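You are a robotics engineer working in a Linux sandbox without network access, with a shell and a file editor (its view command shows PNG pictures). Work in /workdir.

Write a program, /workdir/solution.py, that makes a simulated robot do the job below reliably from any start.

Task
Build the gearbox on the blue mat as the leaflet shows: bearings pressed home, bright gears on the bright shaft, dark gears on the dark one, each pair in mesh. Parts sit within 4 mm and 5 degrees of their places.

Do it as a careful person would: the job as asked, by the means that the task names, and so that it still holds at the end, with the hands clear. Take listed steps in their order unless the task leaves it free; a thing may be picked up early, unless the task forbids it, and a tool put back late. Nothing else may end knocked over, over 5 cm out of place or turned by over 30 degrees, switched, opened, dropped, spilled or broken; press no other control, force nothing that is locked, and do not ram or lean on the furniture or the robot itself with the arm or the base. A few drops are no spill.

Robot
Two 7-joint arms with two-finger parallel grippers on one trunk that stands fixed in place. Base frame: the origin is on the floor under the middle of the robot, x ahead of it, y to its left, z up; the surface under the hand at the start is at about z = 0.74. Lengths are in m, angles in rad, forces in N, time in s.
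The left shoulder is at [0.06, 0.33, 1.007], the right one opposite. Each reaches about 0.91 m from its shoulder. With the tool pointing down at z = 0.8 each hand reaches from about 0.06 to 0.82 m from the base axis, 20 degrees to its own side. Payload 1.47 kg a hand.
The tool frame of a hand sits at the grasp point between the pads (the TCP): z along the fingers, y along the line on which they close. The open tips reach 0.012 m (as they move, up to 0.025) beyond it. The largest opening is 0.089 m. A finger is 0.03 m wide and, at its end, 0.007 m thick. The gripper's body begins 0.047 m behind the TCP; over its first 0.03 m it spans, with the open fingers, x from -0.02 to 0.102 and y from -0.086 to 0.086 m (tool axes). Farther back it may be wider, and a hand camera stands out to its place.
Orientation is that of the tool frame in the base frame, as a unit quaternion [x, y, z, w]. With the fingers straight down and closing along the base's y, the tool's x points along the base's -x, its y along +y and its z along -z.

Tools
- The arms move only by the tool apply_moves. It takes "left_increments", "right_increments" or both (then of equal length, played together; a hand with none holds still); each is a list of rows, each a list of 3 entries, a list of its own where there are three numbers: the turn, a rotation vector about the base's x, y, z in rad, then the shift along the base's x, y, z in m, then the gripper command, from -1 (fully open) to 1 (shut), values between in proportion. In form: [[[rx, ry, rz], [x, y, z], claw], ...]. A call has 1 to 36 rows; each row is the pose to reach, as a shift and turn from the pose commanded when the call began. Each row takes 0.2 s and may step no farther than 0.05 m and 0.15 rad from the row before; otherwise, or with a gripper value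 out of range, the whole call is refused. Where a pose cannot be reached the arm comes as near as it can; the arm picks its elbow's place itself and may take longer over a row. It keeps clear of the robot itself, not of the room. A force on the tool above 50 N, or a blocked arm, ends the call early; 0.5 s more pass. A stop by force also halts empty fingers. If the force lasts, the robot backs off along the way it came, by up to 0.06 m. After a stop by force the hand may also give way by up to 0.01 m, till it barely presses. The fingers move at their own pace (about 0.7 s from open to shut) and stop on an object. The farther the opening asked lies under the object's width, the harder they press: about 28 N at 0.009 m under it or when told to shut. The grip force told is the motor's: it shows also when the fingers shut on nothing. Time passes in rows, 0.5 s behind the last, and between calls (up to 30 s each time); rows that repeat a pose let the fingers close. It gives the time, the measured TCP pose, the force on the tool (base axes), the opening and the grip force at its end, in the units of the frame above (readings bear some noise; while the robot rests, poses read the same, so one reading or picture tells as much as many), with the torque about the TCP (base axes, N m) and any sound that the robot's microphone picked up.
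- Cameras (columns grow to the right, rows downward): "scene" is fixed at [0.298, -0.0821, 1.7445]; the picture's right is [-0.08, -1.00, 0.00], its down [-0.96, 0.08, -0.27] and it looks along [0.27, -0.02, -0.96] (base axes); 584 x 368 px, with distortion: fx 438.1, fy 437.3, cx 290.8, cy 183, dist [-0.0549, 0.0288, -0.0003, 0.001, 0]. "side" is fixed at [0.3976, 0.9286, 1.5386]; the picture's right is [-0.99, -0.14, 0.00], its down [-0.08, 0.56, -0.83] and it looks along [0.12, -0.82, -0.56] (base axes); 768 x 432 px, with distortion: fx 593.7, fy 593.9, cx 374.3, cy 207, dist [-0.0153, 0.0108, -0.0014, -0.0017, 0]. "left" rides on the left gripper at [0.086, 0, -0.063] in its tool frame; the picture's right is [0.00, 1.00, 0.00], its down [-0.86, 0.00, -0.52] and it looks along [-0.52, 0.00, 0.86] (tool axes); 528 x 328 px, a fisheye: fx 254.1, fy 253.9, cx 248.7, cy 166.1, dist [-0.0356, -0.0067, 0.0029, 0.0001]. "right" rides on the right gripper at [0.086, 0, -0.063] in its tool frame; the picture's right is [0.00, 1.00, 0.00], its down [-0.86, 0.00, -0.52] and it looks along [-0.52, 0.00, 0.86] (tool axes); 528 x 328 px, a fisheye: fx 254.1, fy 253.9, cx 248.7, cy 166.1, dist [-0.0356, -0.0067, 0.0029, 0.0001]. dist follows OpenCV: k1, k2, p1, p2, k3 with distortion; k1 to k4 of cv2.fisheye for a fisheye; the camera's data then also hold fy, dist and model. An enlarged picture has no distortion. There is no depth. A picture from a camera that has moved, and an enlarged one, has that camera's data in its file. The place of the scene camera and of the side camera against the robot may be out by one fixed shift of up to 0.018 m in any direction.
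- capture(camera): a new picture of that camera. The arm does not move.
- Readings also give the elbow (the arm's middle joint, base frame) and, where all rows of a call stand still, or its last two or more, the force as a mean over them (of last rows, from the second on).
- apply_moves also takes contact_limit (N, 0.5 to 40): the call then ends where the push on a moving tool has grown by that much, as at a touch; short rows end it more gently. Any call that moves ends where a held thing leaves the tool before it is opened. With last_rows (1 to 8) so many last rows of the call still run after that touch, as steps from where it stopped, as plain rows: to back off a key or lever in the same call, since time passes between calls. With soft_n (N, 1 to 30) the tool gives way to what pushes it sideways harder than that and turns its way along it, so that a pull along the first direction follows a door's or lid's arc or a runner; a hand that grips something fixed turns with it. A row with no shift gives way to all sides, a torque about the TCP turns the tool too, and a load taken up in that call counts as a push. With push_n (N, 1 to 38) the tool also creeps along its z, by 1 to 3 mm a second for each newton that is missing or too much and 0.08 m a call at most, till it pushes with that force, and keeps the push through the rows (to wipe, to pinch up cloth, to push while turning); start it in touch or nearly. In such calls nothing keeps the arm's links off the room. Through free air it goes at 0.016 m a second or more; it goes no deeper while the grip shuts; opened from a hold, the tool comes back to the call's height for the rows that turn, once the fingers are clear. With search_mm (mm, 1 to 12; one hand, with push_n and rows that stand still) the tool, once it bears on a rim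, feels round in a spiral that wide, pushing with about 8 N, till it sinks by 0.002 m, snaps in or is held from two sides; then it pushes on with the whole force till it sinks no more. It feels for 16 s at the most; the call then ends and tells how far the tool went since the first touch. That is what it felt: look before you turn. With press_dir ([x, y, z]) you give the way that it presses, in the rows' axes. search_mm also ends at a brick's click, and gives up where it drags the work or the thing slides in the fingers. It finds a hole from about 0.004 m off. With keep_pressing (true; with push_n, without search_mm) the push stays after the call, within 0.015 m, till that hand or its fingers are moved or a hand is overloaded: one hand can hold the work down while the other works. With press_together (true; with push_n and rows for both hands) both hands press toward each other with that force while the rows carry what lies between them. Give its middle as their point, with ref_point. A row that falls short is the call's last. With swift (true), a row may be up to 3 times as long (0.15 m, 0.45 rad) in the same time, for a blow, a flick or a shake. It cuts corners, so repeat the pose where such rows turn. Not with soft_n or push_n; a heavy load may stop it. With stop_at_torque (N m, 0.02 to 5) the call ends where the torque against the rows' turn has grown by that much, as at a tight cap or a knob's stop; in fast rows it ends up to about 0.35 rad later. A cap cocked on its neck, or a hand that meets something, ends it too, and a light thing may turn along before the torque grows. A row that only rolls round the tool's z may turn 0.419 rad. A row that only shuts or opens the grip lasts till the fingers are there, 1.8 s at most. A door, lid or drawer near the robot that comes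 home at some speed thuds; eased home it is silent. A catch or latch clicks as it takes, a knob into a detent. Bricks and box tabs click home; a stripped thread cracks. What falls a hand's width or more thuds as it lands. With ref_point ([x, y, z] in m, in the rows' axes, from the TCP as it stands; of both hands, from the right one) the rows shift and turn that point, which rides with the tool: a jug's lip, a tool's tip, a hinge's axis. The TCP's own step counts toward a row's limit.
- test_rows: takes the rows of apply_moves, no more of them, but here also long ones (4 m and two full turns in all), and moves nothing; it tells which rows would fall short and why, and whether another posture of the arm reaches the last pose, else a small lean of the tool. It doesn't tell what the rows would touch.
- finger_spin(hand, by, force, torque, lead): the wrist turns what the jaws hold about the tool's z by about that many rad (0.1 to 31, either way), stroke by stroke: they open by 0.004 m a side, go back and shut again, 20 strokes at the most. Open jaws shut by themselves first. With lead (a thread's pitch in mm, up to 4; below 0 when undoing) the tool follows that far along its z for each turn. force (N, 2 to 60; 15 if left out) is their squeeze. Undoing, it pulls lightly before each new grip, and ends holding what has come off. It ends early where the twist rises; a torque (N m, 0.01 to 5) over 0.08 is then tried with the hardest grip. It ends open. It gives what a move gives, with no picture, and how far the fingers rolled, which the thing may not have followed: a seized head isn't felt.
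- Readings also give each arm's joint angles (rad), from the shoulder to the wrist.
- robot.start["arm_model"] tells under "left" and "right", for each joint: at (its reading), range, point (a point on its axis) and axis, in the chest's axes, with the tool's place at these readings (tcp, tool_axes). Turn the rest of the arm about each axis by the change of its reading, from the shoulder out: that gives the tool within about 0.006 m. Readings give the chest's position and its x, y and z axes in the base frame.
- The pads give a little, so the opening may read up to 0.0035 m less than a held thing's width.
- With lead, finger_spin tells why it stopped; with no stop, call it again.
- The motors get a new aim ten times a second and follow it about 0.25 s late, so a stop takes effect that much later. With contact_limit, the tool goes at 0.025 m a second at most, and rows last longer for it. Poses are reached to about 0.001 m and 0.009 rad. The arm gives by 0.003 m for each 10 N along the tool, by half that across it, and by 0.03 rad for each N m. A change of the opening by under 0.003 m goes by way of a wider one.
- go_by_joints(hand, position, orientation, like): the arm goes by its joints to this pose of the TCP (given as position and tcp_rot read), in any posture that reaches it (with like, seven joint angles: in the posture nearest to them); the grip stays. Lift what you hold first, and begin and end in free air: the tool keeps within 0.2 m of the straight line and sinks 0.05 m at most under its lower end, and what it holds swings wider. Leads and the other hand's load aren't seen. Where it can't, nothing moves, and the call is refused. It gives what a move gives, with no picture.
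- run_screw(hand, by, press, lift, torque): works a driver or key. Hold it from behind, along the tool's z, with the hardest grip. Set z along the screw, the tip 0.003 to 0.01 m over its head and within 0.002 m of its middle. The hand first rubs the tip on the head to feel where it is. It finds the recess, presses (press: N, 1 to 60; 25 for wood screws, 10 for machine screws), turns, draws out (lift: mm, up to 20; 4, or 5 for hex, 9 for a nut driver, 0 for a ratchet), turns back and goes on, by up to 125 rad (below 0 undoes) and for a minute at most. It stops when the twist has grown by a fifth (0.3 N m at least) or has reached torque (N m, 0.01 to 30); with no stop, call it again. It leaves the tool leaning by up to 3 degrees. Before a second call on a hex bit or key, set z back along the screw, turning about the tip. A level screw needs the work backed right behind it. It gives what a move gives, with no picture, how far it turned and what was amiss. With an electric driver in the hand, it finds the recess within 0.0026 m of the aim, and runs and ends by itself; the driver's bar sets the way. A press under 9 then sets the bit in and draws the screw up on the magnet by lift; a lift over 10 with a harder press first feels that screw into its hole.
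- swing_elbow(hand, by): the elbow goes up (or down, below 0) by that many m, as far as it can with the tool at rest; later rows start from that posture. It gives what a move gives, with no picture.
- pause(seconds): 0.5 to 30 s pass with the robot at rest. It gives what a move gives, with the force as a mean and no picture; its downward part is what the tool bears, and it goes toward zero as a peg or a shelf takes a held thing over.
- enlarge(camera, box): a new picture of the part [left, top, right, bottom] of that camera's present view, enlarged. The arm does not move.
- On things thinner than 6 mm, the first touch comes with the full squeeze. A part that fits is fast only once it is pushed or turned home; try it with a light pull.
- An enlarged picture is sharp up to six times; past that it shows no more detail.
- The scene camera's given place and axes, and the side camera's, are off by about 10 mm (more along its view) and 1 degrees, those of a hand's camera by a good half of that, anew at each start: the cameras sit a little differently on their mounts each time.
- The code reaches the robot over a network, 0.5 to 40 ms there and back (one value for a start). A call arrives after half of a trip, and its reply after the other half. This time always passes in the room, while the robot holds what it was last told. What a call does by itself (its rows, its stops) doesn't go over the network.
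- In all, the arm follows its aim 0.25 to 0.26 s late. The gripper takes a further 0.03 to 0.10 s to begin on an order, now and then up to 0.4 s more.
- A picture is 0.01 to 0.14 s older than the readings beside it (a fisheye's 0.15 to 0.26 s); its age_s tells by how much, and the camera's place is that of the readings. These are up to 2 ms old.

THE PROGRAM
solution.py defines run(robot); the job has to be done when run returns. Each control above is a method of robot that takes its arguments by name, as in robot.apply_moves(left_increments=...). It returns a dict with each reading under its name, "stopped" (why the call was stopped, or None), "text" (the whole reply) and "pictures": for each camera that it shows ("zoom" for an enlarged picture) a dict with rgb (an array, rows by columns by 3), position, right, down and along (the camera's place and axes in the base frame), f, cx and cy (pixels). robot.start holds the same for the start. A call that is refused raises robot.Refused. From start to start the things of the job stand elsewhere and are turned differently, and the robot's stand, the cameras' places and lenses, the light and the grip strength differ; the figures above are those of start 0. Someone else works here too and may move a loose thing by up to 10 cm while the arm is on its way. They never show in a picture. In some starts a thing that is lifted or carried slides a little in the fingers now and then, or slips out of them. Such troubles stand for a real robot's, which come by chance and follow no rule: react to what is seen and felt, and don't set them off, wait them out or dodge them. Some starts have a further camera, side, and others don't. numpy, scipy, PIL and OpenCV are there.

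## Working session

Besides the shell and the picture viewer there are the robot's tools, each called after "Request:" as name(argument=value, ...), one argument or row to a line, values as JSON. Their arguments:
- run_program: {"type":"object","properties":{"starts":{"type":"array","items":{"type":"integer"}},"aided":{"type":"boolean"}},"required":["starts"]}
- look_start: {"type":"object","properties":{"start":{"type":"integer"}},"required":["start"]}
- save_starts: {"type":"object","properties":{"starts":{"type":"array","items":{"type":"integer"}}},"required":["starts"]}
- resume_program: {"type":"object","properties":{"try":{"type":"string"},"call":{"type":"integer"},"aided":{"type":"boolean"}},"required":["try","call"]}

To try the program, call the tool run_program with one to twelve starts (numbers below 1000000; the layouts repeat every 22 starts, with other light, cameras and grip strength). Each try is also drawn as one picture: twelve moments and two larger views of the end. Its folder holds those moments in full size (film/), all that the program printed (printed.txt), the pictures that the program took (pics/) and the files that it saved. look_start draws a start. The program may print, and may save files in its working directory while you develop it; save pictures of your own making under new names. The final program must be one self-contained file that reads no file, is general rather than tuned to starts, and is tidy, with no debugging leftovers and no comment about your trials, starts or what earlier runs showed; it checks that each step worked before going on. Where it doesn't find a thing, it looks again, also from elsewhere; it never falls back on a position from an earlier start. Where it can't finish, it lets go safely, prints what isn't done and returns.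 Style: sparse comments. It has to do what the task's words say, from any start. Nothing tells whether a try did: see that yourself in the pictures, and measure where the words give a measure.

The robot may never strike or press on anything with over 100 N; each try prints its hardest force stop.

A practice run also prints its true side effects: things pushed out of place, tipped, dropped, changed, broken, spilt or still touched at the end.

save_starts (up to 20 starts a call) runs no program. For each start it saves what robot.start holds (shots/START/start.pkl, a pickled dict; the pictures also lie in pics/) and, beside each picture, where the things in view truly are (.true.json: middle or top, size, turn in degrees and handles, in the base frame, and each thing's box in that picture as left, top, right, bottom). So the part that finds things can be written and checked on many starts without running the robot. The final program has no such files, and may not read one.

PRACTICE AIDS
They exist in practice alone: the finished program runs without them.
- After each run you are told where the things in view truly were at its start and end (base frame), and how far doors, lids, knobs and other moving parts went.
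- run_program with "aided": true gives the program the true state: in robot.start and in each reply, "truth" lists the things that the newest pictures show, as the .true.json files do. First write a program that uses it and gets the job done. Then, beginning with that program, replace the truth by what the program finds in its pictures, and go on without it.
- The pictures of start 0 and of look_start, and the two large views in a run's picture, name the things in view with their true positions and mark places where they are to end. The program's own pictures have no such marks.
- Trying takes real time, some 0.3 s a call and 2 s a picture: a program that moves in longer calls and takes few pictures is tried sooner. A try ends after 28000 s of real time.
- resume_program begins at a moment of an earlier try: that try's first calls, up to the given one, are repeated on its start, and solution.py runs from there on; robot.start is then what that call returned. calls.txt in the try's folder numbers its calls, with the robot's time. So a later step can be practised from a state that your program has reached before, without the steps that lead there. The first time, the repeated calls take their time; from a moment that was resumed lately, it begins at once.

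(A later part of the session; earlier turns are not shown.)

```bash
cd /workdir && cat src/arm.py src/kin.py
```

```text
FULL_OPENING = 0.0888


def tip_length(opening):
    return np.interp(opening, [0, 0.015, 0.03, 0.045, 0.06, 0.075, 0.0888],
                     [0.0244, 0.0252, 0.0251, 0.0236, 0.0212, 0.0173, 0.0123])


@functools.lru_cache(maxsize=256)
def hand_balls(opening):
    """The hand as balls (x, y, z, radius) in the tool frame."""
    gap, tip = opening / 2 / MM, tip_length(opening) / MM
    knuckle = np.interp(2 * gap, [0, 22, 45, 89], [52, 62, 71, 86])
    balls = []
    for y in (gap + 0.5, gap + 7):
        balls += [(x, y, tip, 0) for x in np.linspace(-13, 13, 7)]
        balls += [(x, y, tip - up, 0) for x in (-15, 15) for up in (2, 8, 16, 28, 40)]
    balls += [(x, gap + 12, tip - up, 0) for x in (-10, -3.5, 3.5, 10) for up in (8, 22)]
    balls += [(x, gap + 8 + s * (knuckle - gap - 18), -18 - s * 34, 10) for x in (-4, 4) for s in (0, 0.35, 0.7, 1)]
    balls += [(x, y, -53, 6) for x in (-15, -5, 5, 15) for y in (5, 15, 25, 36, 47)]
    balls += [(0, y, z, r) for y in (10, 32) for z, r in ((-78, 27), (-105, 31), (-132, 36))]
    balls += [(x, -y, z, r) for x, y, z, r in balls]
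    balls += [(-38, 0, -92, 23), (-38, 0, -112, 23), (90, 0, -68, 20), (72, 0, -82, 11), (54, 0, -96, 11)]
    return np.array(balls) * MM


def placed(balls, positions, rotations):
    return positions[..., None, :] + balls[:, :3] @ np.swapaxes(rotations, -1, -2)


class Arm:
    """Moves one arm by dead reckoning from the commanded pose, and takes its pictures."""

    def __init__(self, robot, side, bench):
        start = robot.start
        self.robot, self.side, self.bench = robot, side, bench
        self.kinematics = Kinematics(start["arm_model"][side], np.array(start["chest position"]), np.array(start["chest axes"]))
        self.camera = Camera()
        self.lens = start["pictures"][side]
        self.reply, self.heard = start, ""
        self.opening = FULL_OPENING
        self.held = self.held_look = None
        self.width = 0.0
        self.other = None
        self.calibrated = self.parked = False
        self.bias, self.skew = np.zeros(3), np.eye(3)
        self.moved_at = self.hover_height = 0.0
        self.adopt_reading()

    def read(self, name):
        return np.array(self.reply[f"{self.side}_{name}"])

    def pose(self):
        """The commanded pose, corrected by the last picture's own pose."""
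        return self.position + self.bias, self.skew @ self.rotation

    def load(self):
        return self.held.carried(*self.pose())

    def pinches(self):
        return self.read("grip_width") > self.opening + 0.002

    def adopt_reading(self):
        self.position, self.rotation = self.read("position"), Rotation.from_quat(self.read("tcp_rot")).as_matrix()

    def call(self, control, **arguments):
        reply = control(**arguments)
        self.heard += " ".join(line for line in reply["text"].splitlines() if line.startswith("heard"))
        return reply

    def act(self, control, **arguments):
        self.reply = self.call(control, **arguments)
        self.moved_at, self.parked = time.process_time(), False
        if self.reply["stopped"]:
            self.adopt_reading()
        return self.reply["stopped"]

    def send(self, poses, **options):
        claw = float(np.clip(1 - 2 * self.opening / FULL_OPENING, -1, 1))
        rows = [[list(map(float, turn)), list(map(float, shift)), claw] for turn, shift in poses]
        self.position, self.rotation = self.position + poses[-1][1], turn_of(poses[-1][0]) @ self.rotation
        return self.act(self.robot.apply_moves, **{f"{self.side}_increments": rows}, **options)

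    def slide(self, *legs, **options):
        """Runs along legs, each a shift or a (shift, row length); gives why it was stopped, if so."""
        stops = [np.zeros(3)]
        for leg in legs:
            shift, step = leg if isinstance(leg, tuple) else (leg, 0.03)
            stops += list(np.linspace(stops[-1], stops[-1] + shift, max(1, math.ceil(norm(shift) / step)) + 1)[1:])
        return self.send([(np.zeros(3), stop) for stop in stops[1:]], **options)

    def make_good(self):
        """Goes on by what the tool has fallen short, as it does at a long reach."""
        short = self.pose()[0] - self.read("position")
        if 0.003 < norm(short) < 0.01:
            trace("short", short * 1e3, self.read("joint angles"))
            self.bias = self.bias - short
            self.slide(short, contact_limit=6)

    def back_to_hover(self, *first_legs):
        rise = self.hover_height - self.position[2] - sum(leg[0][2] for leg in first_legs)
        return self.slide(*first_legs, rise * UP, contact_limit=20) if rise > 0.002 else None

    def set_opening(self, opening):
        if abs(opening - self.opening) > 1e-4:
            self.opening = opening
            self.slide(np.zeros(3))

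    def balls(self):
        hand = hand_balls(round(max(self.opening, float(self.read("grip_width"))), 3))
        return hand if self.held is None else np.concatenate([hand, self.held.balls()])

    def body(self, joints, hand):
        positions, rotations, links = self.kinematics.forward(joints)
        return np.concatenate([links, placed(hand, positions, rotations)], 1), np.concatenate([LINK_RADII, hand[:, 3]])

    def strain(self, joints):
        """A cost for links that come near to something and for a stretched elbow; endless where they touch."""
        clearance = (self.bench.gap(self.kinematics.forward(joints)[2]) - LINK_RADII).min(1)
        return np.where(clearance > 0.012, 25 * np.maximum(0.04 - clearance, 0) + 6 * np.maximum(0.95 - joints[:, 3], 0), np.inf)

    def postures(self, position, rotation, near=None, pull=0.15):
        """Joint angles for a pose that keep the links clear, the plainest first, and their costs."""
        joints, swings = self.kinematics.postures(position, rotation)
        if not len(joints):
            return joints, swings
        cost = abs(swings) + 0.3 * abs(joints[:, 2]) + np.maximum(abs(joints[:, 0]) - 1.7, 0) + self.strain(joints)
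        if near is not None:
            cost = cost + pull * abs(joints - near).sum(1)
        order = np.argsort(cost)[:np.isfinite(cost).sum()]
        return joints[order], cost[order]

    def stroke(self, position, rotation, rise):
        """A posture at rise above a pose from which the tool can go straight down to it, and its cost."""
        high, costs = (values[:10] for values in self.postures(position + rise * UP, rotation))
        if not len(high):
            return None, math.inf
        low = self.kinematics.slid(high, -rise * UP)
        sound = self.kinematics.allows(low) & (abs(low - high).max(1) < 0.15 + 4 * rise)
        costs = np.where(sound, costs + np.maximum(self.strain(low) - self.strain(high), 0), np.inf)
        return high[costs.argmin()], costs.min()

    def path_is_clear(self, begin, end, hand, other):
        share = np.linspace(0, 1, 12 + int(abs(end - begin).max() * 16))[:, None]
        joints = begin + share * (end - begin)
        path = self.kinematics.forward(joints)[0]
        if norm(path - path[0] - share * (path[-1] - path[0])).max() > 0.16 or path[:, 2].min() < path[[0, -1], 2].min() - 0.03:
            return False
        centres, radii = self.body(joints, hand)
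        gaps = self.bench.gap(centres) - radii
        large = radii > 0.009
        apart = (norm(centres[:, large, None] - other[0]) - other[1]).min(2) - radii[large]
        return all((gap.min(0) > np.minimum(margin, np.minimum(gap[0], gap[-1]) - 0.003)).all()
                   for gap, margin in ((gaps, 0.012), (apart, 0.05))) and apart[-1].min() > 0.02 and gaps[-1].min() > 0

    def route(self, position, rotation, like=None):
        """Postures to pass through on the way to a pose, or None. A load is carried no higher than it has to be."""
        here, hand = self.read("joint angles"), self.balls()
        centres, radii = self.other.body(self.other.read("joint angles")[None], self.other.balls())
        other = centres[0, radii > 0.009], radii[radii > 0.009]
        goals = (self.postures(position, rotation, here) if like is None else self.postures(position, rotation, like, 3))[0][:2]
        shoulder, climb = self.kinematics.points[0], position[2] - self.position[2]
        low_ways = [([share], (0, -share * climb)) for share in (0.8, 0.65, 0.5, 0.35) if self.held is not None and climb > 0.03]
        detours = (0, 0.06), (0.05, 0.08), (0.03, 0.15), (0.15, 0.1), (0.25, 0.15)
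        ways = [*low_ways, ([], (0, 0)), *itertools.product(([0.5], [0], [1], [0, 1], [0, 0.5, 1]), detours)]
        for (shares, (pull, rise)), goal in itertools.product(ways, goals):
            route = [here]
            for share in shares:
                joints = here + share * (goal - here)
                via, turned = (value[0] for value in self.kinematics.forward(joints[None])[:2])
                inward = at_height(shoulder, via[2]) - via + [0, 0.3 if self.side == "right" else 0, 0]
                route += list(self.postures(via + pull * unit(inward) + rise * UP, turned, joints, 1)[0][:1])
            route.append(goal)
            if len(route) > len(shares[:1]) + 1 and all(self.path_is_clear(a, b, hand, other) for a, b in zip(route, route[1:])):
                return route[1:]
        return self.roundabout(here, goals, hand, other) if len(goals) else None

    def roundabout(self, here, goals, hand, other):
        """Grows random routes from both ends till two of them can be joined."""
        random, trees = np.random.default_rng(0), ([[here]], [[goal] for goal in goals])
        for turn in range(800):
            own, opposite = trees[turn % 2], trees[1 - turn % 2]
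            branch = own[random.integers(len(own))]
            via = branch[-1] + random.random() * (0.35 * random.normal(size=7) + random.random() * (opposite[0][0] - branch[-1]))
            centres, radii = self.body(via[None], hand)
            roomy = self.kinematics.allows(via[None])[0] and (self.bench.gap(centres) - radii).min() > 0.015
            if roomy and self.path_is_clear(branch[-1], via, hand, other):
                own.append(branch + [via])
                nearest = min(opposite, key=lambda each: norm(each[-1] - via))
                route = (own[-1] + nearest[::-1])[::-1 if turn % 2 else 1]
                if all(self.path_is_clear(a, b, hand, other) for a, b in [(via, nearest[-1]), route[-2:]]):
                    trace("roundabout", turn, len(route))
                    return route[1:]
        return None

    def go(self, joints, pose=None, halvings=3):
        position, rotation = pose or (value[0] for value in self.kinematics.forward(joints[None])[:2])
        try:
            stopped = self.act(self.robot.go_by_joints, hand=self.side, position=position.tolist(),
                               orientation=Rotation.from_matrix(rotation).as_quat().tolist(), like=joints.tolist())
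        except self.robot.Refused as refusal:
            trace("refused", halvings, self.read("joint angles"), joints, refusal)
            if not halvings:
                raise Trouble(f"the {self.side} arm found no way") from refusal
            self.go((self.read("joint angles") + joints) / 2, None, halvings - 1)
            self.go(joints, (position, rotation), halvings - 1)
            return
        if stopped:
            raise Trouble(f"the {self.side} arm was stopped on its way: {stopped}")
        self.position, self.rotation = position, rotation

    def eased(self, route):
        """The route in short stages, so that a load never moves fast."""
        stages = []
        for begin, end in zip([self.read("joint angles")] + route, route):
            length = norm(np.diff(self.kinematics.forward(np.linspace(begin, end, 6))[0], axis=0)).sum()
            stages += list(np.linspace(begin, end, 2 + int(max(length / 0.045, abs(end - begin).max() / 0.8)))[1:])
        return stages

    def follow(self, route, position, rotation):
        self.hover_height = 0.0
        for joints in (route if self.held is None else self.eased(route))[:-1]:
            self.go(joints)
        self.go(route[-1], (position, rotation))

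    def travel(self, position, rotation, like=None):
        route = self.route(position, rotation, like)
        if route is None:
            raise Trouble(f"no clear way for the {self.side} arm")
        self.follow(route, position, rotation)

    def hover(self, stroke):
        self.travel(stroke.position + stroke.rise * UP, stroke.rotation, stroke.joints)
        self.hover_height = self.position[2]

    def picture(self, target=None, radius=None):
        """The whole view, or the part of it within radius of target, enlarged."""
        time.sleep(max(0.0, 0.3 - (time.process_time() - self.moved_at)))
        self.moved_at = -math.inf
        if target is None:
            data = self.call(self.robot.capture, camera=self.side)["pictures"][self.side]
        else:
            right, down, along = CAMERA_AXES @ self.rotation.T
            place = self.position + self.rotation @ CAMERA_PLACE
            lens = Picture(dict(self.lens, position=place, right=right, down=down, along=along), self.camera)
            half = np.clip(lens.focus[0] * math.atan(radius / norm(target - lens.eye)), 24, lens.size.min() / 2)
            middle = np.clip(lens.project(target), half, lens.size - half)
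            box = np.round([*(middle - half), *(middle + half)]).tolist()
            data = self.call(self.robot.enlarge, camera=self.side, box=box)["pictures"]["zoom"]
        picture = Picture(data, self.camera, float(self.read("grip_width")))
        position, rotation = picture.tool()
        self.bias, self.skew = position - self.position, rotation @ self.rotation.T
        return picture

    def view(self, target, radius, distance, unlike=(), without=None, pitches=(0.0, -0.25, 0.25, 0.5)):
        """Takes the camera to a clear sight of target, away from the eyes in unlike; None if it can't."""
        hand, yaws = self.balls(), around(16) + 0.2
        rotations = np.concatenate([hand_rotation(yaws, pitch) for pitch in pitches])
        rays = rotations @ [-0.276, 0, 0.961]
        eyes = target - distance * rays
        positions = eyes - rotations @ CAMERA_PLACE
        face = UP if without is None or without.kind.slender else without.axis
        costs = 3 * (1 - abs(rays @ face)) + norm(positions - self.position) + 0.1 * norm(rotations[..., 0] - self.rotation[:, 0])
        costs += sum(1.5 * np.exp(-(norm(unit(target - other) - rays) / 0.4) ** 2) for other in unlike)
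        costs += 3 * self.bench.hidden(target + 0.007 * heading(around(4))[:, None], eyes, without).mean(0)
        clear = (self.bench.gap(placed(hand, positions, rotations)) - hand[:, 3]).min(1) > 0.02
        options = []
        for index in np.argsort(costs):
            if clear[index] and len(options) < 8:
                options += [(costs[index] + 0.5 * cost, index) for cost in self.postures(positions[index], rotations[index])[1][:1]]
        for _, index in sorted(options)[:4]:
            route = self.route(positions[index], rotations[index])
            if route:
                self.follow(route, positions[index], rotations[index])
                return self.picture(target, radius)
        return None
class Kinematics:
    """One arm's joints, from robot.start["arm_model"]; works on batches of postures."""

    def __init__(self, model, chest, chest_axes):
        self.at = np.array(model["at"])
        self.range = np.array(model["range"])
        self.axes = unit(np.array(model["axis"]) @ chest_axes)
        self.points = np.array(model["point"]) @ chest_axes + chest
        self.tcp = np.array(model["tcp"]) @ chest_axes + chest
        self.tool = (np.array(model["tool_axes"]) @ chest_axes).T
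        shoulder, elbow, wrist = self.points[[0, 3, 5]]
        z = self.tool[:, 2]
        self.upper, self.fore = norm(elbow - shoulder), norm(wrist - elbow)
        self.upper_bend = math.acos(abs(self.axes[2] @ unit(elbow - shoulder)))
        self.fore_bend = math.acos(abs(self.axes[4] @ unit(wrist - elbow)))
        self.hand = (self.tcp - wrist) @ z
        side = self.tcp - wrist - self.hand * z
        self.offset = norm(side)
        own = self._axes(wrist[None], z, unit(side)[None])[0][0]
        self.signs = np.sign((own * self.axes).sum(-1))
        self.zero = self._angles(self.axes, self.tool[:, 0])

    def _axes(self, wrist, z, radial):
        line = wrist - self.points[0]
        span = norm(line)[:, None]
        line = line / span
        cos_s = (self.upper ** 2 + span ** 2 - self.fore ** 2) / (2 * self.upper * span)
        cos_w = (self.fore ** 2 + span ** 2 - self.upper ** 2) / (2 * self.fore * span)
        at_shoulder = np.arccos(np.clip(cos_s, -1, 1)) + self.upper_bend
        at_wrist = np.arccos(np.clip(cos_w, -1, 1)) + self.fore_bend
        out, down = (line * radial).sum(-1, keepdims=True), (line @ z)[:, None]
        ratio = np.cos(at_wrist) / np.hypot(out, down)
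        pitch = np.arctan2(down, out) + np.arccos(np.clip(ratio, -1, 1))
        fore = np.cos(pitch) * radial + np.sin(pitch) * z
        below = unit(fore - (fore * line).sum(-1, keepdims=True) * line)
        upper = np.cos(at_shoulder) * line - np.sin(at_shoulder) * below
        one = np.ones_like(line)
        axes = [one * UP, unit(np.cross(UP, upper)), upper, np.cross(line, below), fore, np.cross(z, radial), one * z]
        possible = (span[:, 0] < self.upper + self.fore - 0.008) & (abs(ratio[:, 0]) < 0.995)
        return np.stack(axes, 1), possible

    @staticmethod
    def _angles(axes, tool_x):
        edge = np.ones_like(axes[..., :1, :])
        before = np.concatenate([edge * [1, 0, 0], axes[..., :-1, :]], -2)
        after = np.concatenate([axes[..., 1:, :], edge * tool_x], -2)
        return np.arctan2((np.cross(before, after) * axes).sum(-1), (before * after).sum(-1))

    def in_reach(self, positions, rotations):
        return norm(positions - self.hand * rotations[..., 2] - self.points[0]) < self.upper + self.fore + self.offset

    def postures(self, position, rotation, swings=np.arange(-1.0, 0.81, 0.1)):
        """Elbow-up joint angles that reach a pose, and the wrist's swing for each."""
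        z = rotation[:, 2]
        heading = position - self.hand * z - self.points[0]
        heading = math.atan2(heading[1], heading[0]) + swings
        radial = unit(np.cross(z, np.stack([-np.sin(heading), np.cos(heading), 0 * heading], -1)))
        axes, possible = self._axes(position - self.hand * z - self.offset * radial, z, radial)
        axes = axes[possible] * self.signs[:, None]
        axes = np.concatenate([axes, axes * np.array([1, -1, 1, 1, 1, 1, 1])[:, None]])
        middle = self.range.mean(1)
        joints = middle + wrap(self.at + self._angles(axes, rotation[:, 0]) - self.zero - middle)
        within = self.allows(joints)
        return joints[within], np.tile(swings[possible], 2)[within]

    def _chain(self, joints):
        turn, shift = np.tile(np.eye(3), (len(joints), 1, 1)), np.zeros((len(joints), 3))
        points, axes = [], []
        for axis, point, angle in zip(self.axes, self.points, (joints - self.at).T):
            points.append(turn @ point + shift)
            axes.append(turn @ axis)
            step = turn_of(angle[:, None] * axis)
            shift = shift + np.einsum("nij,nj->ni", turn, point - step @ point)
            turn = turn @ step
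        return turn @ self.tcp + shift, turn @ self.tool, np.array(points), np.array(axes)

    def forward(self, joints):
        """Tool positions and rotations, and the centres of the balls that cover the links."""
        positions, rotations, points, axes = self._chain(joints)
        shoulder, elbow, wrist, flange = points[[0, 3, 5, 6]]
        upper, hinge, fore, fork, z = (axes * self.signs[:, None, None])[2:]
        balls = [shoulder + 0.19 * upper, elbow - 0.055 * hinge, elbow + 0.04 * hinge, wrist - 0.27 * fore,
                 wrist - 0.17 * fore, wrist - 0.09 * fore + 0.045 * fork, wrist - 0.04 * fore + 0.055 * fork,
                 wrist + 0.055 * fork, wrist - 0.015 * fork, flange - 0.1 * z, flange - 0.05 * z, flange]
        return positions, rotations, np.stack(balls, 1)

    def slid(self, joints, shift, steps=4):
        """The postures after a straight move of the tool, made with the least motion of the joints."""
        for _ in range(steps):
            positions, _, points, axes = self._chain(joints)
            jacobians = np.concatenate([np.cross(axes, positions - points), axes], -1).swapaxes(0, 1)
            joints = joints + np.append(shift / steps, np.zeros(3)) @ np.linalg.pinv(jacobians)
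        return joints

    def allows(self, joints):
        return ((joints > self.range[:, 0] + 0.12) & (joints < self.range[:, 1] - 0.12)).all(1)


LINK_RADII = np.array([0.065, 0.07, 0.065, 0.06, 0.052, 0.042, 0.042, 0.044, 0.05, 0.045, 0.045, 0.047])
```

```bash
cd /workdir && cat src/bench.py src/parts.py src/case.py; cat tmp/rb.py tmp/sheet.py tmp/mk.py tmp/x_res.py; cat hooks.py 2>/dev/null || cat src/hooks.py
```

```text
MAT_HALF, MAT_FROM_CASE = (260, 375), (106, -5.5)
LEAFLET_HALF, LEAFLET_TOP, LEAFLET_FROM_CASE = 210, (148, 257), (173, 1.5)
RACK_HALF, RACK_STEPS = 95, ((-40, 0, 10), (0, 43, 25))
RACK_HOLES = [(21.5, y, 25, 6.5) for y in (-70.5, -20.5, 24.5, 70)] + [(-22.5, y, 10, 5.7) for y in (-0.5, 48.5)]
NEIGHBOURS = ((-205, 20, 403, 22), (-205, 20, 425, 55), (-260, 260, 590, 130), (50, 260, 470, 280))  # left of the mat: x, x, y, top
RAY_STOPS = np.concatenate([np.arange(2, 130, 4), np.arange(130, 260, 15)]) * MM


def sight_lines(points, eye):
    way = (eye - points)[..., None, :]
    return points[..., None, :] + way * np.minimum(RAY_STOPS / norm(way), 1)[..., None]


def mat_outline():
    return polygon([(a * MAT_HALF[0], b * MAT_HALF[1], 0) for a, b in ((-1, -1), (-1, 1), (1, 1), (1, -1))], 10)


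def leaflet_outline():
    back, top = LEAFLET_TOP
    return polygon([(0, -LEAFLET_HALF, 3), (0, LEAFLET_HALF, 3), (back, LEAFLET_HALF, top), (back, -LEAFLET_HALF, top)], 6)


def rack_outline():
    steps = [polygon([(near, -RACK_HALF, top), (near, RACK_HALF, top), (far, RACK_HALF, top), (far, -RACK_HALF, top)], 4)
             for near, far, top in RACK_STEPS]
    return joined(steps + [circle(np.array(hole[:3]), hole[3], 16) for hole in RACK_HOLES])


class Bench:
    """What stands on the table, as far as it is known."""

    def __init__(self):
        self.shape = CaseShape()
        self.case = self.mat = self.leaflet = self.rack = None
        self.loose, self.fitted = [], []
        self.surveyed = False
        self.lifts = [0.0]  # how much higher the case has looked from close by

    def set_case(self, case):
        self.case = case
        self.mat, self.leaflet = (Frame([*case.spot(place), case.pose[3]]) for place in (MAT_FROM_CASE, LEAFLET_FROM_CASE))

    def forget(self, part):
        self.loose = [other for other in self.loose if other is not part]

    def room_gap(self, points, board=500):
        x, y, z = self.mat.local(points)
        gaps = [MAT_HALF[0] + 13 - x, y + MAT_HALF[1] + 13]
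        gaps += [slab_gap(np.maximum(near - x, x - far), edge - y, z - top) for near, far, edge, top in NEIGHBOURS]
        x, y, z = self.leaflet.local(points)
        back, top = LEAFLET_TOP
        face = (z * back - (x + 3) * top) / math.hypot(back, top)
        return np.min([*gaps, slab_gap(np.max([face, -face - board, z - top - 5], 0), abs(y) - LEAFLET_HALF - 2)], 0) * MM

    def fixture_gap(self, points):
        x, y, z = self.case.local(points)
        gaps = slab_gap(self.shape.at(x, y), np.maximum(z[..., None] - self.shape.tops, self.shape.bottoms - z[..., None])).min(-1)
        if self.rack:
            x, y, z = self.rack.local(points)
            for near, far, top in RACK_STEPS:
                gaps = np.minimum(gaps, slab_gap(np.maximum(near - x, x - far), abs(y) - RACK_HALF, z - top))
        return gaps * MM

    def footing_gap(self, points, without=None):
        """Distance from each point to the table or the nearest fixture or part, exact up to 0.06."""
        gaps = np.minimum(points[..., 2] - self.case.pose[2], 0.12)
        low = points[..., 2] < TABLE + 0.2
        near = points[low]
        if len(near):
            least, (first, last) = self.fixture_gap(near), (near.min(0), near.max(0))
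            for part in self.loose + self.fitted:
                if part is not without and norm(part.centre - np.clip(part.centre, first, last)) < 0.12:
                    close = abs(near - part.centre).max(1) < 0.12
                    least[close] = np.minimum(least[close], part.gap(near[close]))
            gaps[low] = np.minimum(gaps[low], least)
        return gaps

    def solid_gap(self, points, without=None, board=10):
        """As footing_gap, also to the walls and the leaflet, whose thickness is board."""
        return np.minimum(self.footing_gap(points, without), self.room_gap(points, board))

    def gap(self, points, without=None):
        """As solid_gap, but keeping out from behind the leaflet, and high over what has not been looked at."""
        x, y, z = np.moveaxis(points, -1, 0)
        if self.case is None:
            return np.min([z - TABLE - 0.12, y + 0.47, np.maximum(0.73 - x, z - TABLE - 0.28)], 0)
        return np.minimum(self.solid_gap(points, without, 500), 0.12 if self.surveyed else z - TABLE - 0.11)

    def hidden(self, points, eye, without=None):
        return (self.solid_gap(sight_lines(points, eye), without) < -0.0004).any(-1)

    def support(self, points):
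        """Height (mm) of the level that a loose part would stand on at each place; nan where none could."""
        x, y, _ = self.case.local(points)
        inside = self.shape.at(x, y) < -2
        height = np.where(inside[..., 2], np.nan, (inside * self.shape.tops).max(-1))
        if self.rack:
            x, y, _ = self.rack.local(points)
            for near, _, top in RACK_STEPS:
                height[(near + 3 < x) & (x < RACK_STEPS[1][1] - 3) & (abs(y) < RACK_HALF - 3)] = top
        height[self.room_gap(points * [1, 1, 0] + (TABLE + 0.008) * UP) < 0] = np.nan
        return height

    def rack_places(self, kind):
        return [Part(kind, self.rack.spot((x, y), top - 20), UP) for x, y, top, _ in RACK_HOLES if top > 20 and self.rack]

    def in_case(self, points):
        return self.shape.at(*self.case.local(points)[:2])[..., 1] <= 0

    def skyline(self, point):
        """The top of what stands in the case, for a point in it; else of the table."""
        if not self.in_case(point):
            return self.case.pose[2]
        return max([self.case.spot((0, 0), RIM)[2]] + [part.at(part.kind.height)[2] for part in self.fitted])

    def free_spot(self, radius, near):
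        """Where there is room in front of the case, on the side of near."""
        middle = self.case.spot((-115, np.clip(self.case.local(near)[1], -120, 130)))
        cells = square_grid(middle, 0.16, 0.01).reshape(-1, 3)
        cells = cells[(self.mat.local(cells)[0] > -MAT_HALF[0] - 50) & (self.support(cells) == 0)]
        room = np.min([self.fixture_gap(cells + 0.008 * UP)] + [part.gap(cells + 0.008 * UP) for part in self.loose], 0)
        return cells[(np.minimum(room - radius, 0.04) - 0.12 * norm(cells - middle)).argmax()]

    def rests(self, part, on_edge=False):
        """Ways to put a part down for a better hold, each with its cost. Let go at a tilt, it settles by itself."""
        kind = part.kind
        rests = [] if on_edge else [(1.5 * kind.long, Part(kind, self.free_spot(kind.radius * MM, part.centre), UP))]
        spot = self.free_spot(max(kind.radius, kind.height / 2) * MM, part.centre)
        tilts = [(kind.lying_tilt, 0)] if on_edge else [(0.35, 1), (0.7, 1.5), (1.0, 2)]
        if kind.slender:
            tilts = [(0.15, 3 if kind.long else 0.6), (0.6, 7), (1.1, 6), (kind.lying_tilt, 2)]
        for (tilt, cost), way in itertools.product(tilts, heading(around(12))):
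            axis = math.sin(tilt) * way + math.cos(tilt) * UP
            rest = Part(kind, spot + kind.ride(tilt) * UP - axis * kind.height / 2 * MM, axis)
            rests.append((cost + (tilt > 1.5) * norm(way - heading(-2.6)), rest))
        return rests
@dataclass(frozen=True)
class Kind:
    """A turned part, in mm."""
    name: str
    stack: tuple  # (radius, top) of its cylinders from the foot up
    marks: tuple  # (radius, height) of its round edges, the one to look for first
    colour: str
    paint: tuple  # (radius, height) of circles of that colour; a third one lies just outside it
    holds: tuple  # (radius, height of the finger tips) of the ways to hold it, the best first
    teeth: int = 0
    details: tuple = ()  # more edges, seen only from close by

    @property
    def height(self):
        return self.stack[-1][1]

    @property
    def radius(self):
        return max(self.stack)[0]

    @property
    def slender(self):
        return self.height > 1.9 * self.radius

    @property
    def long(self):
        """The others are alike at both ends."""
        return self.height > 40

    @property
    def lying_tilt(self):
        return math.pi / 2 + (2.5 / (self.height - 23) if (9, 23) in self.stack else 0)

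    def cylinders(self):
        return [(radius, low, top) for (radius, top), low in zip(self.stack, [0] + [top for _, top in self.stack])]

    def ride(self, tilt):
        """The height of its centre when it touches a table at that tilt."""
        return max(radius * math.sin(tilt) + (self.height / 2 - end) * math.cos(tilt)
                   for radius, *ends in self.cylinders() for end in ends) * MM


def band(inner, outer, level):
    return (0.7 * inner + 0.3 * outer, level), (0.3 * inner + 0.7 * outer, level), (outer + 1.4, level)


def gear(name, teeth, colour, hub, ring):
    tip = 0.9 * teeth + 1.8
    return Kind(name, ((hub, 2), (tip, 10), (hub, 12)), ((ring, 10.1), (hub, 10.1), (6.8, 11.5)), colour,
                band(hub, ring, 10.1), ((tip - 0.2, 2.5), (tip - 0.2, 4), (tip - 0.2, 5.5)), teeth)


def shaft(name, stub, length, colour):
    return Kind(name, ((6, stub), (9, 23), (6.5, length)), ((4.6, length), (6.5, length - 2.3), (9, 23), (9, stub), (5.2, 0.5)), colour,
                ((2.5, length),), ((6.5, length - 24), (6.5, length - 14)))


BEARING = Kind("bearing", ((14, 10),), ((11.75, 9.3), (8.1, 9.6), (13.8, 9.7), (6.1, 9.4)), "seal", band(8.2, 11.75, 9.3),
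               ((14, 4.5), (14, 5.5), (14, 6.9)))
COLLAR = Kind("collar", ((11, 9),), ((11, 8.3), (6.6, 8.3)), "gold", band(6.6, 11, 9), ((11, 2.5), (11, 4.5)),
              details=((10.35, 9), (7.3, 9)))
DOWEL = Kind("dowel", ((5, 20),), ((5, 19.15), (3.15, 19.15), (5, 0.6)), "steel", ((4.1, 19.7),), ((5, 11), (5, 14)),
             details=((4.3, 20), (3.85, 20)))
DRUM = Kind("shift drum", ((6, 16), (16, 70), (7, 84)), ((16, 69.3), (6.2, 84), (16, 16.7), (5.6, 0.3)), "steel", ((3, 84), (13.5, 70)),
            ((16, 51), (16, 60), (7, 73)), details=((15.3, 70), (7, 83.2)))
BRIGHT_SHAFT, DARK_SHAFT = shaft("bright shaft", 20, 102, "steel"), shaft("dark shaft", 20, 92, "dark")
SPINDLE = shaft("spindle", 16, 62, "gold")
PINION = replace(gear("kick pinion", 22, "gold", 9.9, 15.4), paint=band(6.6, 9.4, 12))
BRIGHT_GEARS = (replace(gear("bright red gear", 13, "seal", 9, 9), marks=((8.85, 12), (7.35, 12), (6.6, 11.3)), paint=band(7.35, 8.85, 12)),
                gear("bright yellow gear", 17, "gold", 9.3, 12.8), gear("bright green gear", 20, "green", 9.3, 14.75),
                gear("bright blue gear", 23, "blue", 10.4, 15.8))
DARK_GEARS = (gear("dark red gear", 31, "red", 14.4, 20), gear("dark yellow gear", 27, "gold", 12.4, 18),
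              gear("dark green gear", 24, "green", 10.9, 16.45), gear("dark blue gear", 21, "blue", 9.3, 14.9))
SIGHT_STEP = math.radians(5)
KIT = [BEARING, COLLAR, DOWEL] * 2 + [DRUM, BRIGHT_SHAFT, DARK_SHAFT, SPINDLE, PINION, *BRIGHT_GEARS, *DARK_GEARS]


def slab_gap(*beyond):
    """Distance to a solid, from how far a point lies beyond each of its square-set faces."""
    return np.sqrt(sum(np.maximum(v, 0) ** 2 for v in beyond)) + np.minimum(functools.reduce(np.maximum, beyond), 0)


@dataclass(eq=False)
class Part:
    kind: Kind
    foot: np.ndarray
    axis: np.ndarray
    sights: tuple = ()

    @property
    def score(self):
        return np.mean([score for score, _ in self.sights])

    @property
    def sure(self):
        enough = 1 if not self.kind.slender and self.score > 0.45 else 2
        return not self.upright or (len(self.sights) >= enough and self.score > 0.33)

    @property
    def upright(self):
        return self.axis[2] > 0.8

    @property
    def centre(self):
        return self.at(self.kind.height / 2)

    def at(self, height):
        return self.foot + height * MM * self.axis

    def moved(self, shift, turn=(0, 0, 0)):
        axis = turn_of(turn) @ self.axis
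        return replace(self, foot=self.centre + shift - axis * self.kind.height / 2 * MM, axis=axis)

    def carried(self, position, rotation):
        return Part(self.kind, position + rotation @ self.foot, rotation @ self.axis)

    def relative(self, position, rotation):
        return Part(self.kind, (self.foot - position) @ rotation, self.axis @ rotation)

    def differs(self, other):
        return norm(self.centre - other.centre) > 0.0015 or norm(self.axis - other.axis) > (0.02 if self.kind.long else 0.04)

    def gap(self, points):
        offset = (points - self.foot) / MM
        along = offset @ self.axis
        out = np.sqrt(np.maximum((offset ** 2).sum(-1) - along ** 2, 0))
        gaps = [slab_gap(out - radius, abs(along - (low + top) / 2) - (top - low) / 2) for radius, low, top in self.kind.cylinders()]
        return np.min(gaps, 0) * MM

    def ring(self, radius, height, count=32):
        axes, (points, tangents) = frame_of(self.axis).T, circle(height * UP, radius, count)
        return self.foot + points @ axes * MM, tangents @ axes

    def balls(self):
        if not self.kind.slender:
            rim = self.ring(self.kind.radius - 5, self.kind.height / 2, 12)[0]
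            return np.column_stack([rim, np.full(12, self.kind.height / 2 * MM)])
        return np.array([(*self.at(height), radius * MM) for radius, low, top in self.kind.cylinders()
                         for height in np.arange(low + min(radius, (top - low) / 2), top, radius)])

    def flipped(self):
        return replace(self, foot=self.at(self.kind.height), axis=-self.axis)

    def skin(self):
        return np.concatenate([self.ring(radius, height, 16)[0] for radius, low, top in self.kind.cylinders()
                               for height in np.linspace(low, top, 2 + int(top - low) // 8)])

    def outline(self, eye, close=False):
        """Its edges' points, tangents and sides as in edge_pattern; also for a batch of poses."""
        points, tangents, sides = edge_pattern(self.kind, close)
        across = unit(np.cross(self.axis, eye - self.centre + 1e-6))
        axes = np.stack(np.broadcast_arrays(np.cross(across, self.axis), across, self.axis), -2)
        points = self.foot[..., None, :] + points @ axes * MM
        angles = np.arccos(np.clip((unit(eye - points) * self.axis[..., None, :]).sum(-1), -1, 1))
        return points, tangents @ axes, sides[np.round(angles / SIGHT_STEP).astype(int), np.arange(sides.shape[1])]


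@functools.lru_cache(maxsize=None)
def edge_pattern(kind, close):
    """A kind's edges, x toward the eye; and at each angle of sight the side (0 to 3) of its image that each bounds, -1 if hidden."""
    marks = [(*mark, 0) for mark in kind.marks] + [(*mark, 0 if close else 0.77) for mark in kind.details]
    marks += [(kind.radius - 1.2, 10, 0.96)] * bool(kind.teeth)
    marks += [(radius, kind.height - height, max(least, 0.77)) for radius, height, least in marks if not kind.long]
    pieces = [(*circle(height * UP, radius), np.full(32, least)) for radius, height, least in marks]
    for (radius, low, top), side in itertools.product(kind.cylinders(), (-1, 1)):
        count = int(top - low) // (2 if kind.long else 1)
< truncated lines 303-340 >
...  def local(self, points):
        return np.moveaxis((points - self.pose[:3]) @ self.turn / MM, -1, 0)


def rim_holes():
    return [circle(np.array([x, y, RIM]), radius, 24) for x, y, radius in RIM_HOLES]


def chamber_corners(grown=0.0):
    outward = heading(around(360))
    widest = CHAMBER[(outward[:, :2] @ CHAMBER[:, :2].T + CHAMBER[:, 2]).argmax(1)]
    return widest[:, :2] + (widest[:, 2:] + grown) * outward[:, :2]


def rim_outline():
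    corners = np.concatenate([chamber_corners(), chamber_corners()[:1]])
    length = np.concatenate([[0], np.cumsum(norm(np.diff(corners, axis=0)))])
    stops = np.linspace(0, length[-1], 160, endpoint=False)
    wall = np.stack([*(np.interp(stops, length, column) for column in corners.T), np.full(160, RIM)], 1)
    crank = circle(np.array([*CRANK, RIM]), 38.7, 100)
    return joined([(wall, unit(np.roll(wall, -1, 0) - np.roll(wall, 1, 0))), crank, *rim_holes()])


class CaseShape:
    """Distances in plan (mm) to the case's walls, its body, the clamps' bolts, their bars, and the body less the crank's pocket."""
    HALF, STEP = 190, 0.5

    def __init__(self):
        x, y, _ = np.moveaxis(square_grid(0, self.HALF, self.STEP), -1, 0)

        def disc(place, radius):
            return np.hypot(x - place[0], y - place[1]) < radius

        def inside(corners):
            cells = np.round((corners[:, ::-1] + self.HALF) / self.STEP * 16).astype(np.int32)
            return cv2.fillPoly(np.zeros(x.shape, np.uint8), [cells], 1, shift=4) > 0

        body = inside(chamber_corners(6.5)) | disc(CRANK, 45.3) | ((abs(x - 5.7) < 30.5) & (abs(y - 100) < 18.5))
        body |= np.any([disc(hole, 7.3) for hole in BOLT_HOLES] + [disc(hole, 10.4) for hole in DOWEL_HOLES], 0)
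        body = self.signed(self.signed(body) < 10) < -10
        bars = np.any([(abs(x - 10) < 84) & (abs(y - at) < 17.5) for at in CLAMPS], 0)
        bolts = np.any([disc((end, at), 9.5) for at in CLAMPS for end in (-62, 85.5)], 0)
        raised = body & ~disc(CRANK, 38.7)
        layers = raised & ~inside(chamber_corners()), body, bolts, bars, raised
        self.distances = np.dstack([self.signed(layer) for layer in layers]).astype(np.float32)
        self.tops, self.bottoms = np.array([RIM, CRANK_FLOOR, 27, UNDERSIDE, FLOOR]), np.array([UNDERSIDE, UNDERSIDE, 0, -9, UNDERSIDE])

    def signed(self, mask):
        return (ndimage.distance_transform_edt(~mask) - ndimage.distance_transform_edt(mask) + mask - 0.5) * self.STEP

    def at(self, x, y):
        last = len(self.distances) - 1
        return self.distances[tuple(np.clip(np.round((v + self.HALF) / self.STEP), 0, last).astype(int) for v in (x, y))]


def locate(pictures, outline, middle, span, step, yaws):
    """The best fit of an outline (mm, on few levels) within span of middle: its score and frame."""
    points, tangents = outline
    cells, best = square_grid(middle[:3], span, step), (-1, None)
    fields = {level: cv2.GaussianBlur(sum(each.plan_edges(cells + level * MM * UP) for each in pictures), (0, 0), 1.0)
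              for level in set(points[:, 2])}
    for yaw in yaws:
        turn, score = turn_of(yaw * UP), 0
        for level, field in fields.items():
            on = points[:, 2] == level
            score = score + match(field, points[on] @ turn.T * MM, tangents[on] @ turn.T, step) * on.mean()
        cell = np.unravel_index(score.argmax(), score.shape)
        if score[cell] > best[0]:
            best = score[cell], Frame([*cells[cell], yaw])
    return best


def settle(pictures, outline, frame, reaches):
    """The frame moved and turned on the table till its outline lies on the pictures' edges."""
    def moved(change):
        return Frame(frame.pose + np.insert(change, 2, 0))

    return moved(fit_edges(pictures, lambda change, _: moved(change).lay(*outline), np.zeros(3), np.array([0.02, 0.02, 0.1]), reaches))


def hole_pixel(picture, points, tangents):
    shifts = square_grid(0, 0.004, 0.0004).reshape(-1, 1, 3)
    guess = shifts[picture.edge_support(points + shifts, tangents).mean(1).argmax(), 0]
    outward = unit(points - points.mean(0))
    x, y, _ = fit_edges([picture], lambda v, _: (points + v * [1, 1, 0] + v[2] * outward, tangents), guess, np.full(3, 0.003), (3, 2))
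    pixel = picture.project(points.mean(0) + [x, y, 0])
    return pixel if picture.shows(pixel, 16) else pixel * np.nan


def calibrate(pictures, case):
    """Fits a hand camera's mount to pictures of the rim's holes. Gives the case, and how many holes fit in each."""
    camera, poses = pictures[0].camera, [(picture.place, picture.axes) for picture in pictures]
    guess = np.concatenate([np.zeros(6), case.pose, np.zeros(6 * len(pictures))])
    spread = np.array([0.006] * 3 + [0.012] * 3 + [0.02, 0.02, 0.001, 0.1] + ([0.0003] * 3 + [0.001] * 3) * len(pictures))
    centres = np.array([(x, y, RIM) for x, y, _ in RIM_HOLES])
    sights = []
    for picture in pictures:
        seen = locate([picture], rim_outline(), case.pose, 0.16, 0.001, case.pose[3] + np.arange(-0.07, 0.08, 0.02))[1]
        sights.append([hole_pixel(picture, *seen.lay(*hole)) for hole in rim_holes()])

    def gaps(values):
        camera.mount = values[:6]
        for picture, (place, axes), error in zip(pictures, poses, values[10:].reshape(-1, 6)):
            picture.place, picture.axes = place + error[:3], axes @ turn_of(error[3:])
        points = Frame(values[6:10]).lay(centres, centres)[0]
        return np.array([picture.project(points) for picture in pictures]) - sights

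    def misfit(values, scale):
        return np.concatenate([softened(np.nan_to_num(gaps(values)).ravel() / scale), (values - guess) / spread])

    values = guess
    for scale in (20, 2, 0.25):
        values = least_squares(misfit, values, x_scale=spread, args=[scale]).x
    case = Frame(values[6:10])
    floor = case.lay(*circle(np.array([35, -48, FLOOR]), 12))[0]
    camera.grey = np.median(np.concatenate([each.sample(each.smooth, each.project(floor)) for each in pictures]), 0)
    return case, (norm(gaps(values)) < 0.7).sum(1)
import sys; sys.path.insert(0,'/workdir')
exec(open('/workdir/off.py').read())
import os
def pic(name,n,cam,opening=0.0):
    f=glob.glob(f'/workdir/runs/{name}/pics/{n:03d}_*.json')[0]
    d=json.load(open(f)); d['rgb']=np.array(Image.open(f[:-4]+'png').convert('RGB'))
    return Picture(d,cam,opening)
def numbers(name): return sorted(int(os.path.basename(f).split('_')[0]) for f in glob.glob(f'/workdir/runs/{name}/pics/*.json') if not os.path.basename(f).startswith('000'))
def rebuild(name):
    cam=Camera(); B=Bench(); N=numbers(name); cache=f'/workdir/tmp/rb_{name}.pkl'
    if os.path.exists(cache):
        cam.mount,cam.grey,fr=pickle.load(open(cache,'rb')); B.case,B.mat,B.leaflet,B.rack=[Frame(x) for x in fr]; B.surveyed=True; return B,cam
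    over=[pic(name,n,cam) for n in N[:2]]
    best=max((locate([p],rim_outline(),np.array([0.62,-0.1,TABLE]),0.4,0.002,around(90)) for p in over),key=lambda f:f[0])
    B.set_case(best[1]); ps=[pic(name,n,cam) for n in N[2:6]]
    case,fits=calibrate(ps,B.case); print(fits); B.set_case(case)
    B.mat=settle(over,mat_outline(),B.mat,(6,4,2)); B.leaflet=settle(over,leaflet_outline(),B.leaflet,(8,5,3,2))
    _,rack=locate(over,rack_outline(),B.mat.pose,0.4,0.002,around(90)); B.rack=settle(over,rack_outline(),rack,(2,1.5))
    B.rack=settle([pic(name,N[6],cam)],rack_outline(),B.rack,(6,3,2)); B.surveyed=True
    pickle.dump((cam.mount,cam.grey,[f.pose for f in(B.case,B.mat,B.leaflet,B.rack)]),open(cache,'wb'))
    return B,cam
class FakeRobot:
    Refused=RuntimeError
    def __init__(s,n): s.start=dict(pickle.load(open(f'/workdir/shots/{n%22}/start.pkl','rb')))
def fake_job(n,B):
    job=Job(FakeRobot(n)); job.bench=B
    for a in(job.right,job.left): a.bench=B; a.reply=dict(a.reply)
    put(job.left,*PARKS['left']); job.left.parked=True
    return job
def put(arm,position,rotation,joints=None):
    if joints is None: joints=arm.postures(position,rotation)[0][0]
    arm.reply[f'{arm.side}_joint angles']=joints; arm.reply[f'{arm.side}_position']=position; arm.reply[f'{arm.side}_tcp_rot']=Rotation.from_matrix(rotation).as_quat(); arm.adopt_reading()
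if __name__=='__main__':
    for n in sys.argv[1:]:
        B,cam=rebuild(n); print(n,B.case.pose,B.mat.pose,B.leaflet.pose,B.rack.pose)
import sys,glob,os,cv2,numpy as np
from PIL import Image
r=sys.argv[1]; N=sorted(int(os.path.basename(f).split('_')[0]) for f in glob.glob(f'/workdir/runs/{r}/pics/*.png') if not os.path.basename(f).startswith('000'))
if '-' in sys.argv[2]: a,b=map(int,sys.argv[2].split('-')); N=[n for n in N if a<=n<=b]
else: N=list(map(int,sys.argv[2].split(',')))
w=int(sys.argv[3]) if sys.argv[3:] else 320; c=1280//w; ims=[]
for n in N:
    im=np.array(Image.open(glob.glob(f'/workdir/runs/{r}/pics/{n:03d}_*.png')[0]).convert('RGB').resize((w,w))); cv2.putText(im,str(n),(3,16),0,0.6,(255,255,0),2); ims.append(im)
while len(ims)%c: ims.append(ims[0]*0)
Image.fromarray(np.vstack([np.hstack(ims[i:i+c]) for i in range(0,len(ims),c)])).save('/workdir/tmp/sheet.png')
import sys
run,p=sys.argv[1],int(sys.argv[2]); step=sys.argv[3] if sys.argv[3:] else None
open('/workdir/tmp/x_gen.py','w').write(f'''
def run(robot):
    try:
        job=restore(robot,'{run}',{p}); arm=job.right
        f=open('/workdir/runs/{run}/pics.pkl','rb'); E=[pickle.load(f) for _ in range(9)]
        job.earlier=[Picture(dict(e,rgb=cv2.imdecode(e['jpg'],1)),arm.camera,0.0) for e in E[2:] if e['arm']=='right']
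        kind=arm.held.kind
        job.todo=STEPS[next(i for i,s in enumerate(STEPS) if s.kind is kind):]
        job.let_go,arm.held=arm.load(),None; job.lose(job.let_go)
        job.fit(job.todo[0])
    except Exception: trace('EXC',traceback.format_exc()); builtins.print(traceback.format_exc()[-600:])
''')
def run(robot):
    try:
        job=restore(robot,'fake_start2211',1); job.earlier=[Picture(d,job.right.camera) for d in pickle.load(open('/workdir/runs/fake_start2211/earlier.pkl','rb'))]
        job.let_go=Part(job.todo[0].kind,job.right.position-0.02*UP,UP); job.lose(job.let_go)
        job.fit(job.todo[0])
    except Exception: trace('EXC',traceback.format_exc()); builtins.print(traceback.format_exc()[-600:])
import builtins, pickle, traceback
_log=open('log.txt','w'); _t0=time.time(); _S={'t':0,'n':0,'pics':0}
np.set_printoptions(precision=2,suppress=True,linewidth=250)
def _short(g): return g.kind.name.replace('bright','b').replace('dark','d').replace(' gear','').replace(' ','')+('' if g.upright else '~')
def _fmt(a):
    if isinstance(a,Part): return f"{_short(a)}@{(a.centre*1e3).round(1)}"+('' if a.axis[2]>0.999 else f"ax{a.axis}")+(f" s{a.score:.2f}x{len(a.sights)}" if a.sights else '')
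    if isinstance(a,Bench): return ' '.join(f"{_short(g)}({g.centre[0]*1e3:.0f},{g.centre[1]*1e3:.0f}){g.score:.2f}{'' if g.sure else '?'}" for g in a.loose)
    if isinstance(a,Stroke): return f"[c{a.cost:.1f} yaw{math.atan2(-a.rotation[1,0],-a.rotation[0,0])%6.283:.2f} p{math.asin(-a.rotation[2,0]):.2f} o{a.opening*1e3:.0f} d{a.drop*1e3:.1f}]"
    if isinstance(a,Plan): return f"{a.arm.side} c{a.cost:.1f} {_fmt(a.pick)} {_fmt(a.place)} held{(a.pick.held.foot*1e3).round()} p{pitch_of(a.pick.held):.2f} out{(a.way_out[:2]*1e3).round()} to {(a.place.target.foot*1e3).round()} t{math.acos(a.place.target.axis[2]):.2f}"
    if isinstance(a,(float,np.floating)): return f"{a:.2f}"
    return str(a).replace('\n',' | ')
def trace(*a): builtins.print(f"{_S['t']:.0f}s #{_S['n']} p{_S['pics']}",*map(_fmt,a),file=_log,flush=True)
def print(*a): trace('PRINT',*a); builtins.print(*a)
class _Robot:
    def __init__(s,r): s._r=r; s.start=r.start; s.Refused=r.Refused
    def __getattr__(s,name):
        f=getattr(s._r,name)
        def g(**k):
            r=f(**k); _S['n']+=1; _S['t']=r.get('time',_S['t'])
            if name in('capture','enlarge'): _S['pics']+=1
            _S['truth']=r.get('truth')
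            h=[l for l in r.get('text','').splitlines() if l.startswith('heard')]
            if h or (r.get('stopped') and 'contact_limit' not in k): trace('  >',name,(r.get('stopped') or '')[:110],h)
            return r
        return g
_pic=Arm.picture
def _picture(s,*a,**k):
    p=_pic(s,*a,**k); b=s.bench
    pickle.dump(dict(jpg=cv2.imencode('.png',p.rgb)[1],position=p.place,right=p.axes[0],down=p.axes[1],along=p.axes[2],f=p.focus[0],fy=p.focus[1],cx=p.centre[0]+.5,cy=p.centre[1]+.5,model='fisheye' if p.fisheye is not None else None,dist=p.fisheye,
      opening=p.opening,arm=s.side,mount=s.camera.mount,grey=s.camera.grey,frames=[f and f.pose for f in(b.case,b.mat,b.leaflet,b.rack)],loose=[(g.kind.name,g.foot,g.axis,g.sights) for g in b.loose],fitted=[(g.kind.name,g.foot,g.axis,()) for g in b.fitted],held=s.held and (s.held.kind.name,s.held.foot,s.held.axis,()),n=_S['n'],truth=_S.get('truth')),_pk); _pk.flush()
    T=_S.get('truth'); T=T.get('things',T) if isinstance(T,dict) else T
    if T and s.held:
        try:
            c=s.load().centre; t=min(T,key=lambda t:norm(t['centre']-c))
            if 0.002<norm(t['centre']-c)<0.03: trace('  truth',t['name'],(t['centre']-c)@s.rotation*1e3,'tilt',t.get('tilt'))
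        except Exception as e: trace('truth?',repr(e),str(T)[:300])
    return p
Arm.picture=_picture; _pk=open('pics.pkl','wb')
_run=run
def run(robot):
    try: _run(_Robot(robot))
    except Exception: trace('EXC',traceback.format_exc()); builtins.print(traceback.format_exc()[-600:])
    trace('END real',time.time()-_t0,'cpu',time.process_time(),'MB',__import__('resource').getrusage(0).ru_maxrss//1000)
def restore(robot,name,p,cls=None):
    """dev: a Job in the state of picture p of an earlier run"""
    f=open(f'/workdir/runs/{name}/pics.pkl','rb'); E=[pickle.load(f) for _ in range(p)]; e=E[-1]; K={k.name:k for k in KIT}
    st=pickle.load(open(f'/workdir/shots/{int(name.split("start")[1])%22}/start.pkl','rb'))
    r=_Robot(robot); r.start=dict(robot.start); r.start.setdefault('arm_model',st['arm_model'])
    for k in('chest position','chest axes'): r.start.setdefault(k,st[k])
    r.start['pictures']={s:robot.capture(camera=s)['pictures'][s] for s in('left','right')}
    job=(cls or Job)(r); b=job.bench; mk=lambda t:Part(K[t[0]],t[1],t[2],t[3])
    b.case,b.mat,b.leaflet,b.rack=[Frame(x) for x in e['frames']]; b.loose=[mk(t) for t in e['loose']]; b.fitted=[mk(t) for t in e['fitted']]; b.surveyed=True
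    for arm in(job.right,job.left):
        own=[x for x in E if x['arm']==arm.side]
        if own: arm.camera.mount,arm.camera.grey,arm.calibrated=own[-1]['mount'],own[-1]['grey'],True
        arm.opening=min(float(arm.read('grip_width')),FULL_OPENING)
    arm=getattr(job,e['arm'])
    if e['held']:
        arm.held=mk(e['held']); arm.width=2*arm.held.kind.holds[0][0]*MM; arm.opening=max(arm.width-0.01,0)
        arm.held_look=job.load_look(arm,arm.held)[0]
    job.todo=job.todo[len(b.fitted):]; job.wanted=[s.kind for s in job.todo]; job.left.parked=True
    return job
```

```bash
cd /workdir && cat runs/046_start3319/printed.txt; ls runs/046_start3319 runs/046_start3319/pics | head -20; ls runs/046_start3319/pics | tail -5; tail -90 runs/046_start3319/calls.txt | cut -c1-200
```

```text
The dowel: the right arm was stopped on its way: stopped (right hand): the held thing left the tool; the commanded pose is now the measured one.
The dowel: it is not at its place.
The gearbox is built.
runs/046_start3319:
calls.txt
film
film.png
pics
printed.txt
solution.py

runs/046_start3319/pics:
000_left.json
000_left.png
000_right.json
000_right.png
000_scene.json
000_scene.png
000_side.json
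000_side.png
005_right.json
005_right.png
007_right.json
685_zoom.png
687_zoom.json
687_zoom.png
691_zoom.json
691_zoom.png
550 862.8 s enlarge
551 862.9 s capture
552 864.4 s enlarge
553 872.2 s apply_moves
554 873.1 s apply_moves
555 877.9 s apply_moves
556 878.1 s enlarge
557 884.4 s go_by_joints
558 884.7 s enlarge
559 889.7 s go_by_joints
560 890.0 s enlarge
561 892.8 s go_by_joints
562 893.0 s enlarge
563 902.3 s apply_moves
564 904.4 s go_by_joints
565 906.4 s go_by_joints
566 906.7 s enlarge
567 909.5 s apply_moves
568 910.6 s apply_moves
569 910.9 s enlarge
570 914.2 s apply_moves
571 915.5 s go_by_joints
572 916.7 s go_by_joints
573 917.9 s go_by_joints
574 919.1 s go_by_joints
575 920.1 s go_by_joints
576 921.0 s go_by_joints
577 922.0 s go_by_joints
578 923.0 s go_by_joints
579 923.9 s go_by_joints
580 924.9 s go_by_joints
581 925.9 s go_by_joints
582 926.2 s enlarge
583 930.2 s apply_moves
584 930.5 s enlarge
585 932.5 s apply_moves
586 932.8 s enlarge
587 940.6 s apply_moves
588 942.1 s apply_moves
589 942.4 s enlarge
590 942.5 s enlarge
591 944.3 s apply_moves
592 944.6 s enlarge
593 952.4 s apply_moves
594 953.1 s apply_moves
595 953.4 s enlarge
596 953.5 s enlarge
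597 955.3 s apply_moves
598 955.6 s enlarge
599 963.4 s apply_moves
600 964.1 s apply_moves
601 964.4 s enlarge
602 964.5 s capture
603 965.6 s enlarge
604 965.7 s enlarge
605 967.5 s apply_moves
606 967.8 s enlarge
607 975.6 s apply_moves
608 976.3 s apply_moves
609 976.6 s enlarge
610 976.7 s enlarge
611 978.5 s apply_moves
612 978.8 s enlarge
613 986.6 s apply_moves
614 987.3 s apply_moves
615 987.6 s enlarge
616 987.7 s capture
617 989.2 s enlarge
618 989.3 s enlarge
619 991.0 s apply_moves
620 991.3 s enlarge
621 999.1 s apply_moves
622 999.8 s apply_moves
623 1000.1 s enlarge
624 1000.2 s capture
625 1001.6 s enlarge
626 1001.6 s enlarge
627 1003.3 s apply_moves
628 1003.6 s enlarge
629 1011.4 s apply_moves
630 1012.1 s apply_moves
631 1012.4 s enlarge
632 1012.5 s enlarge
633 1014.0 s apply_moves
634 1014.3 s enlarge
635 1022.1 s apply_moves
636 1023.6 s apply_moves
637 1028.7 s apply_moves
638 1029.0 s enlarge
639 1031.6 s go_by_joints
```

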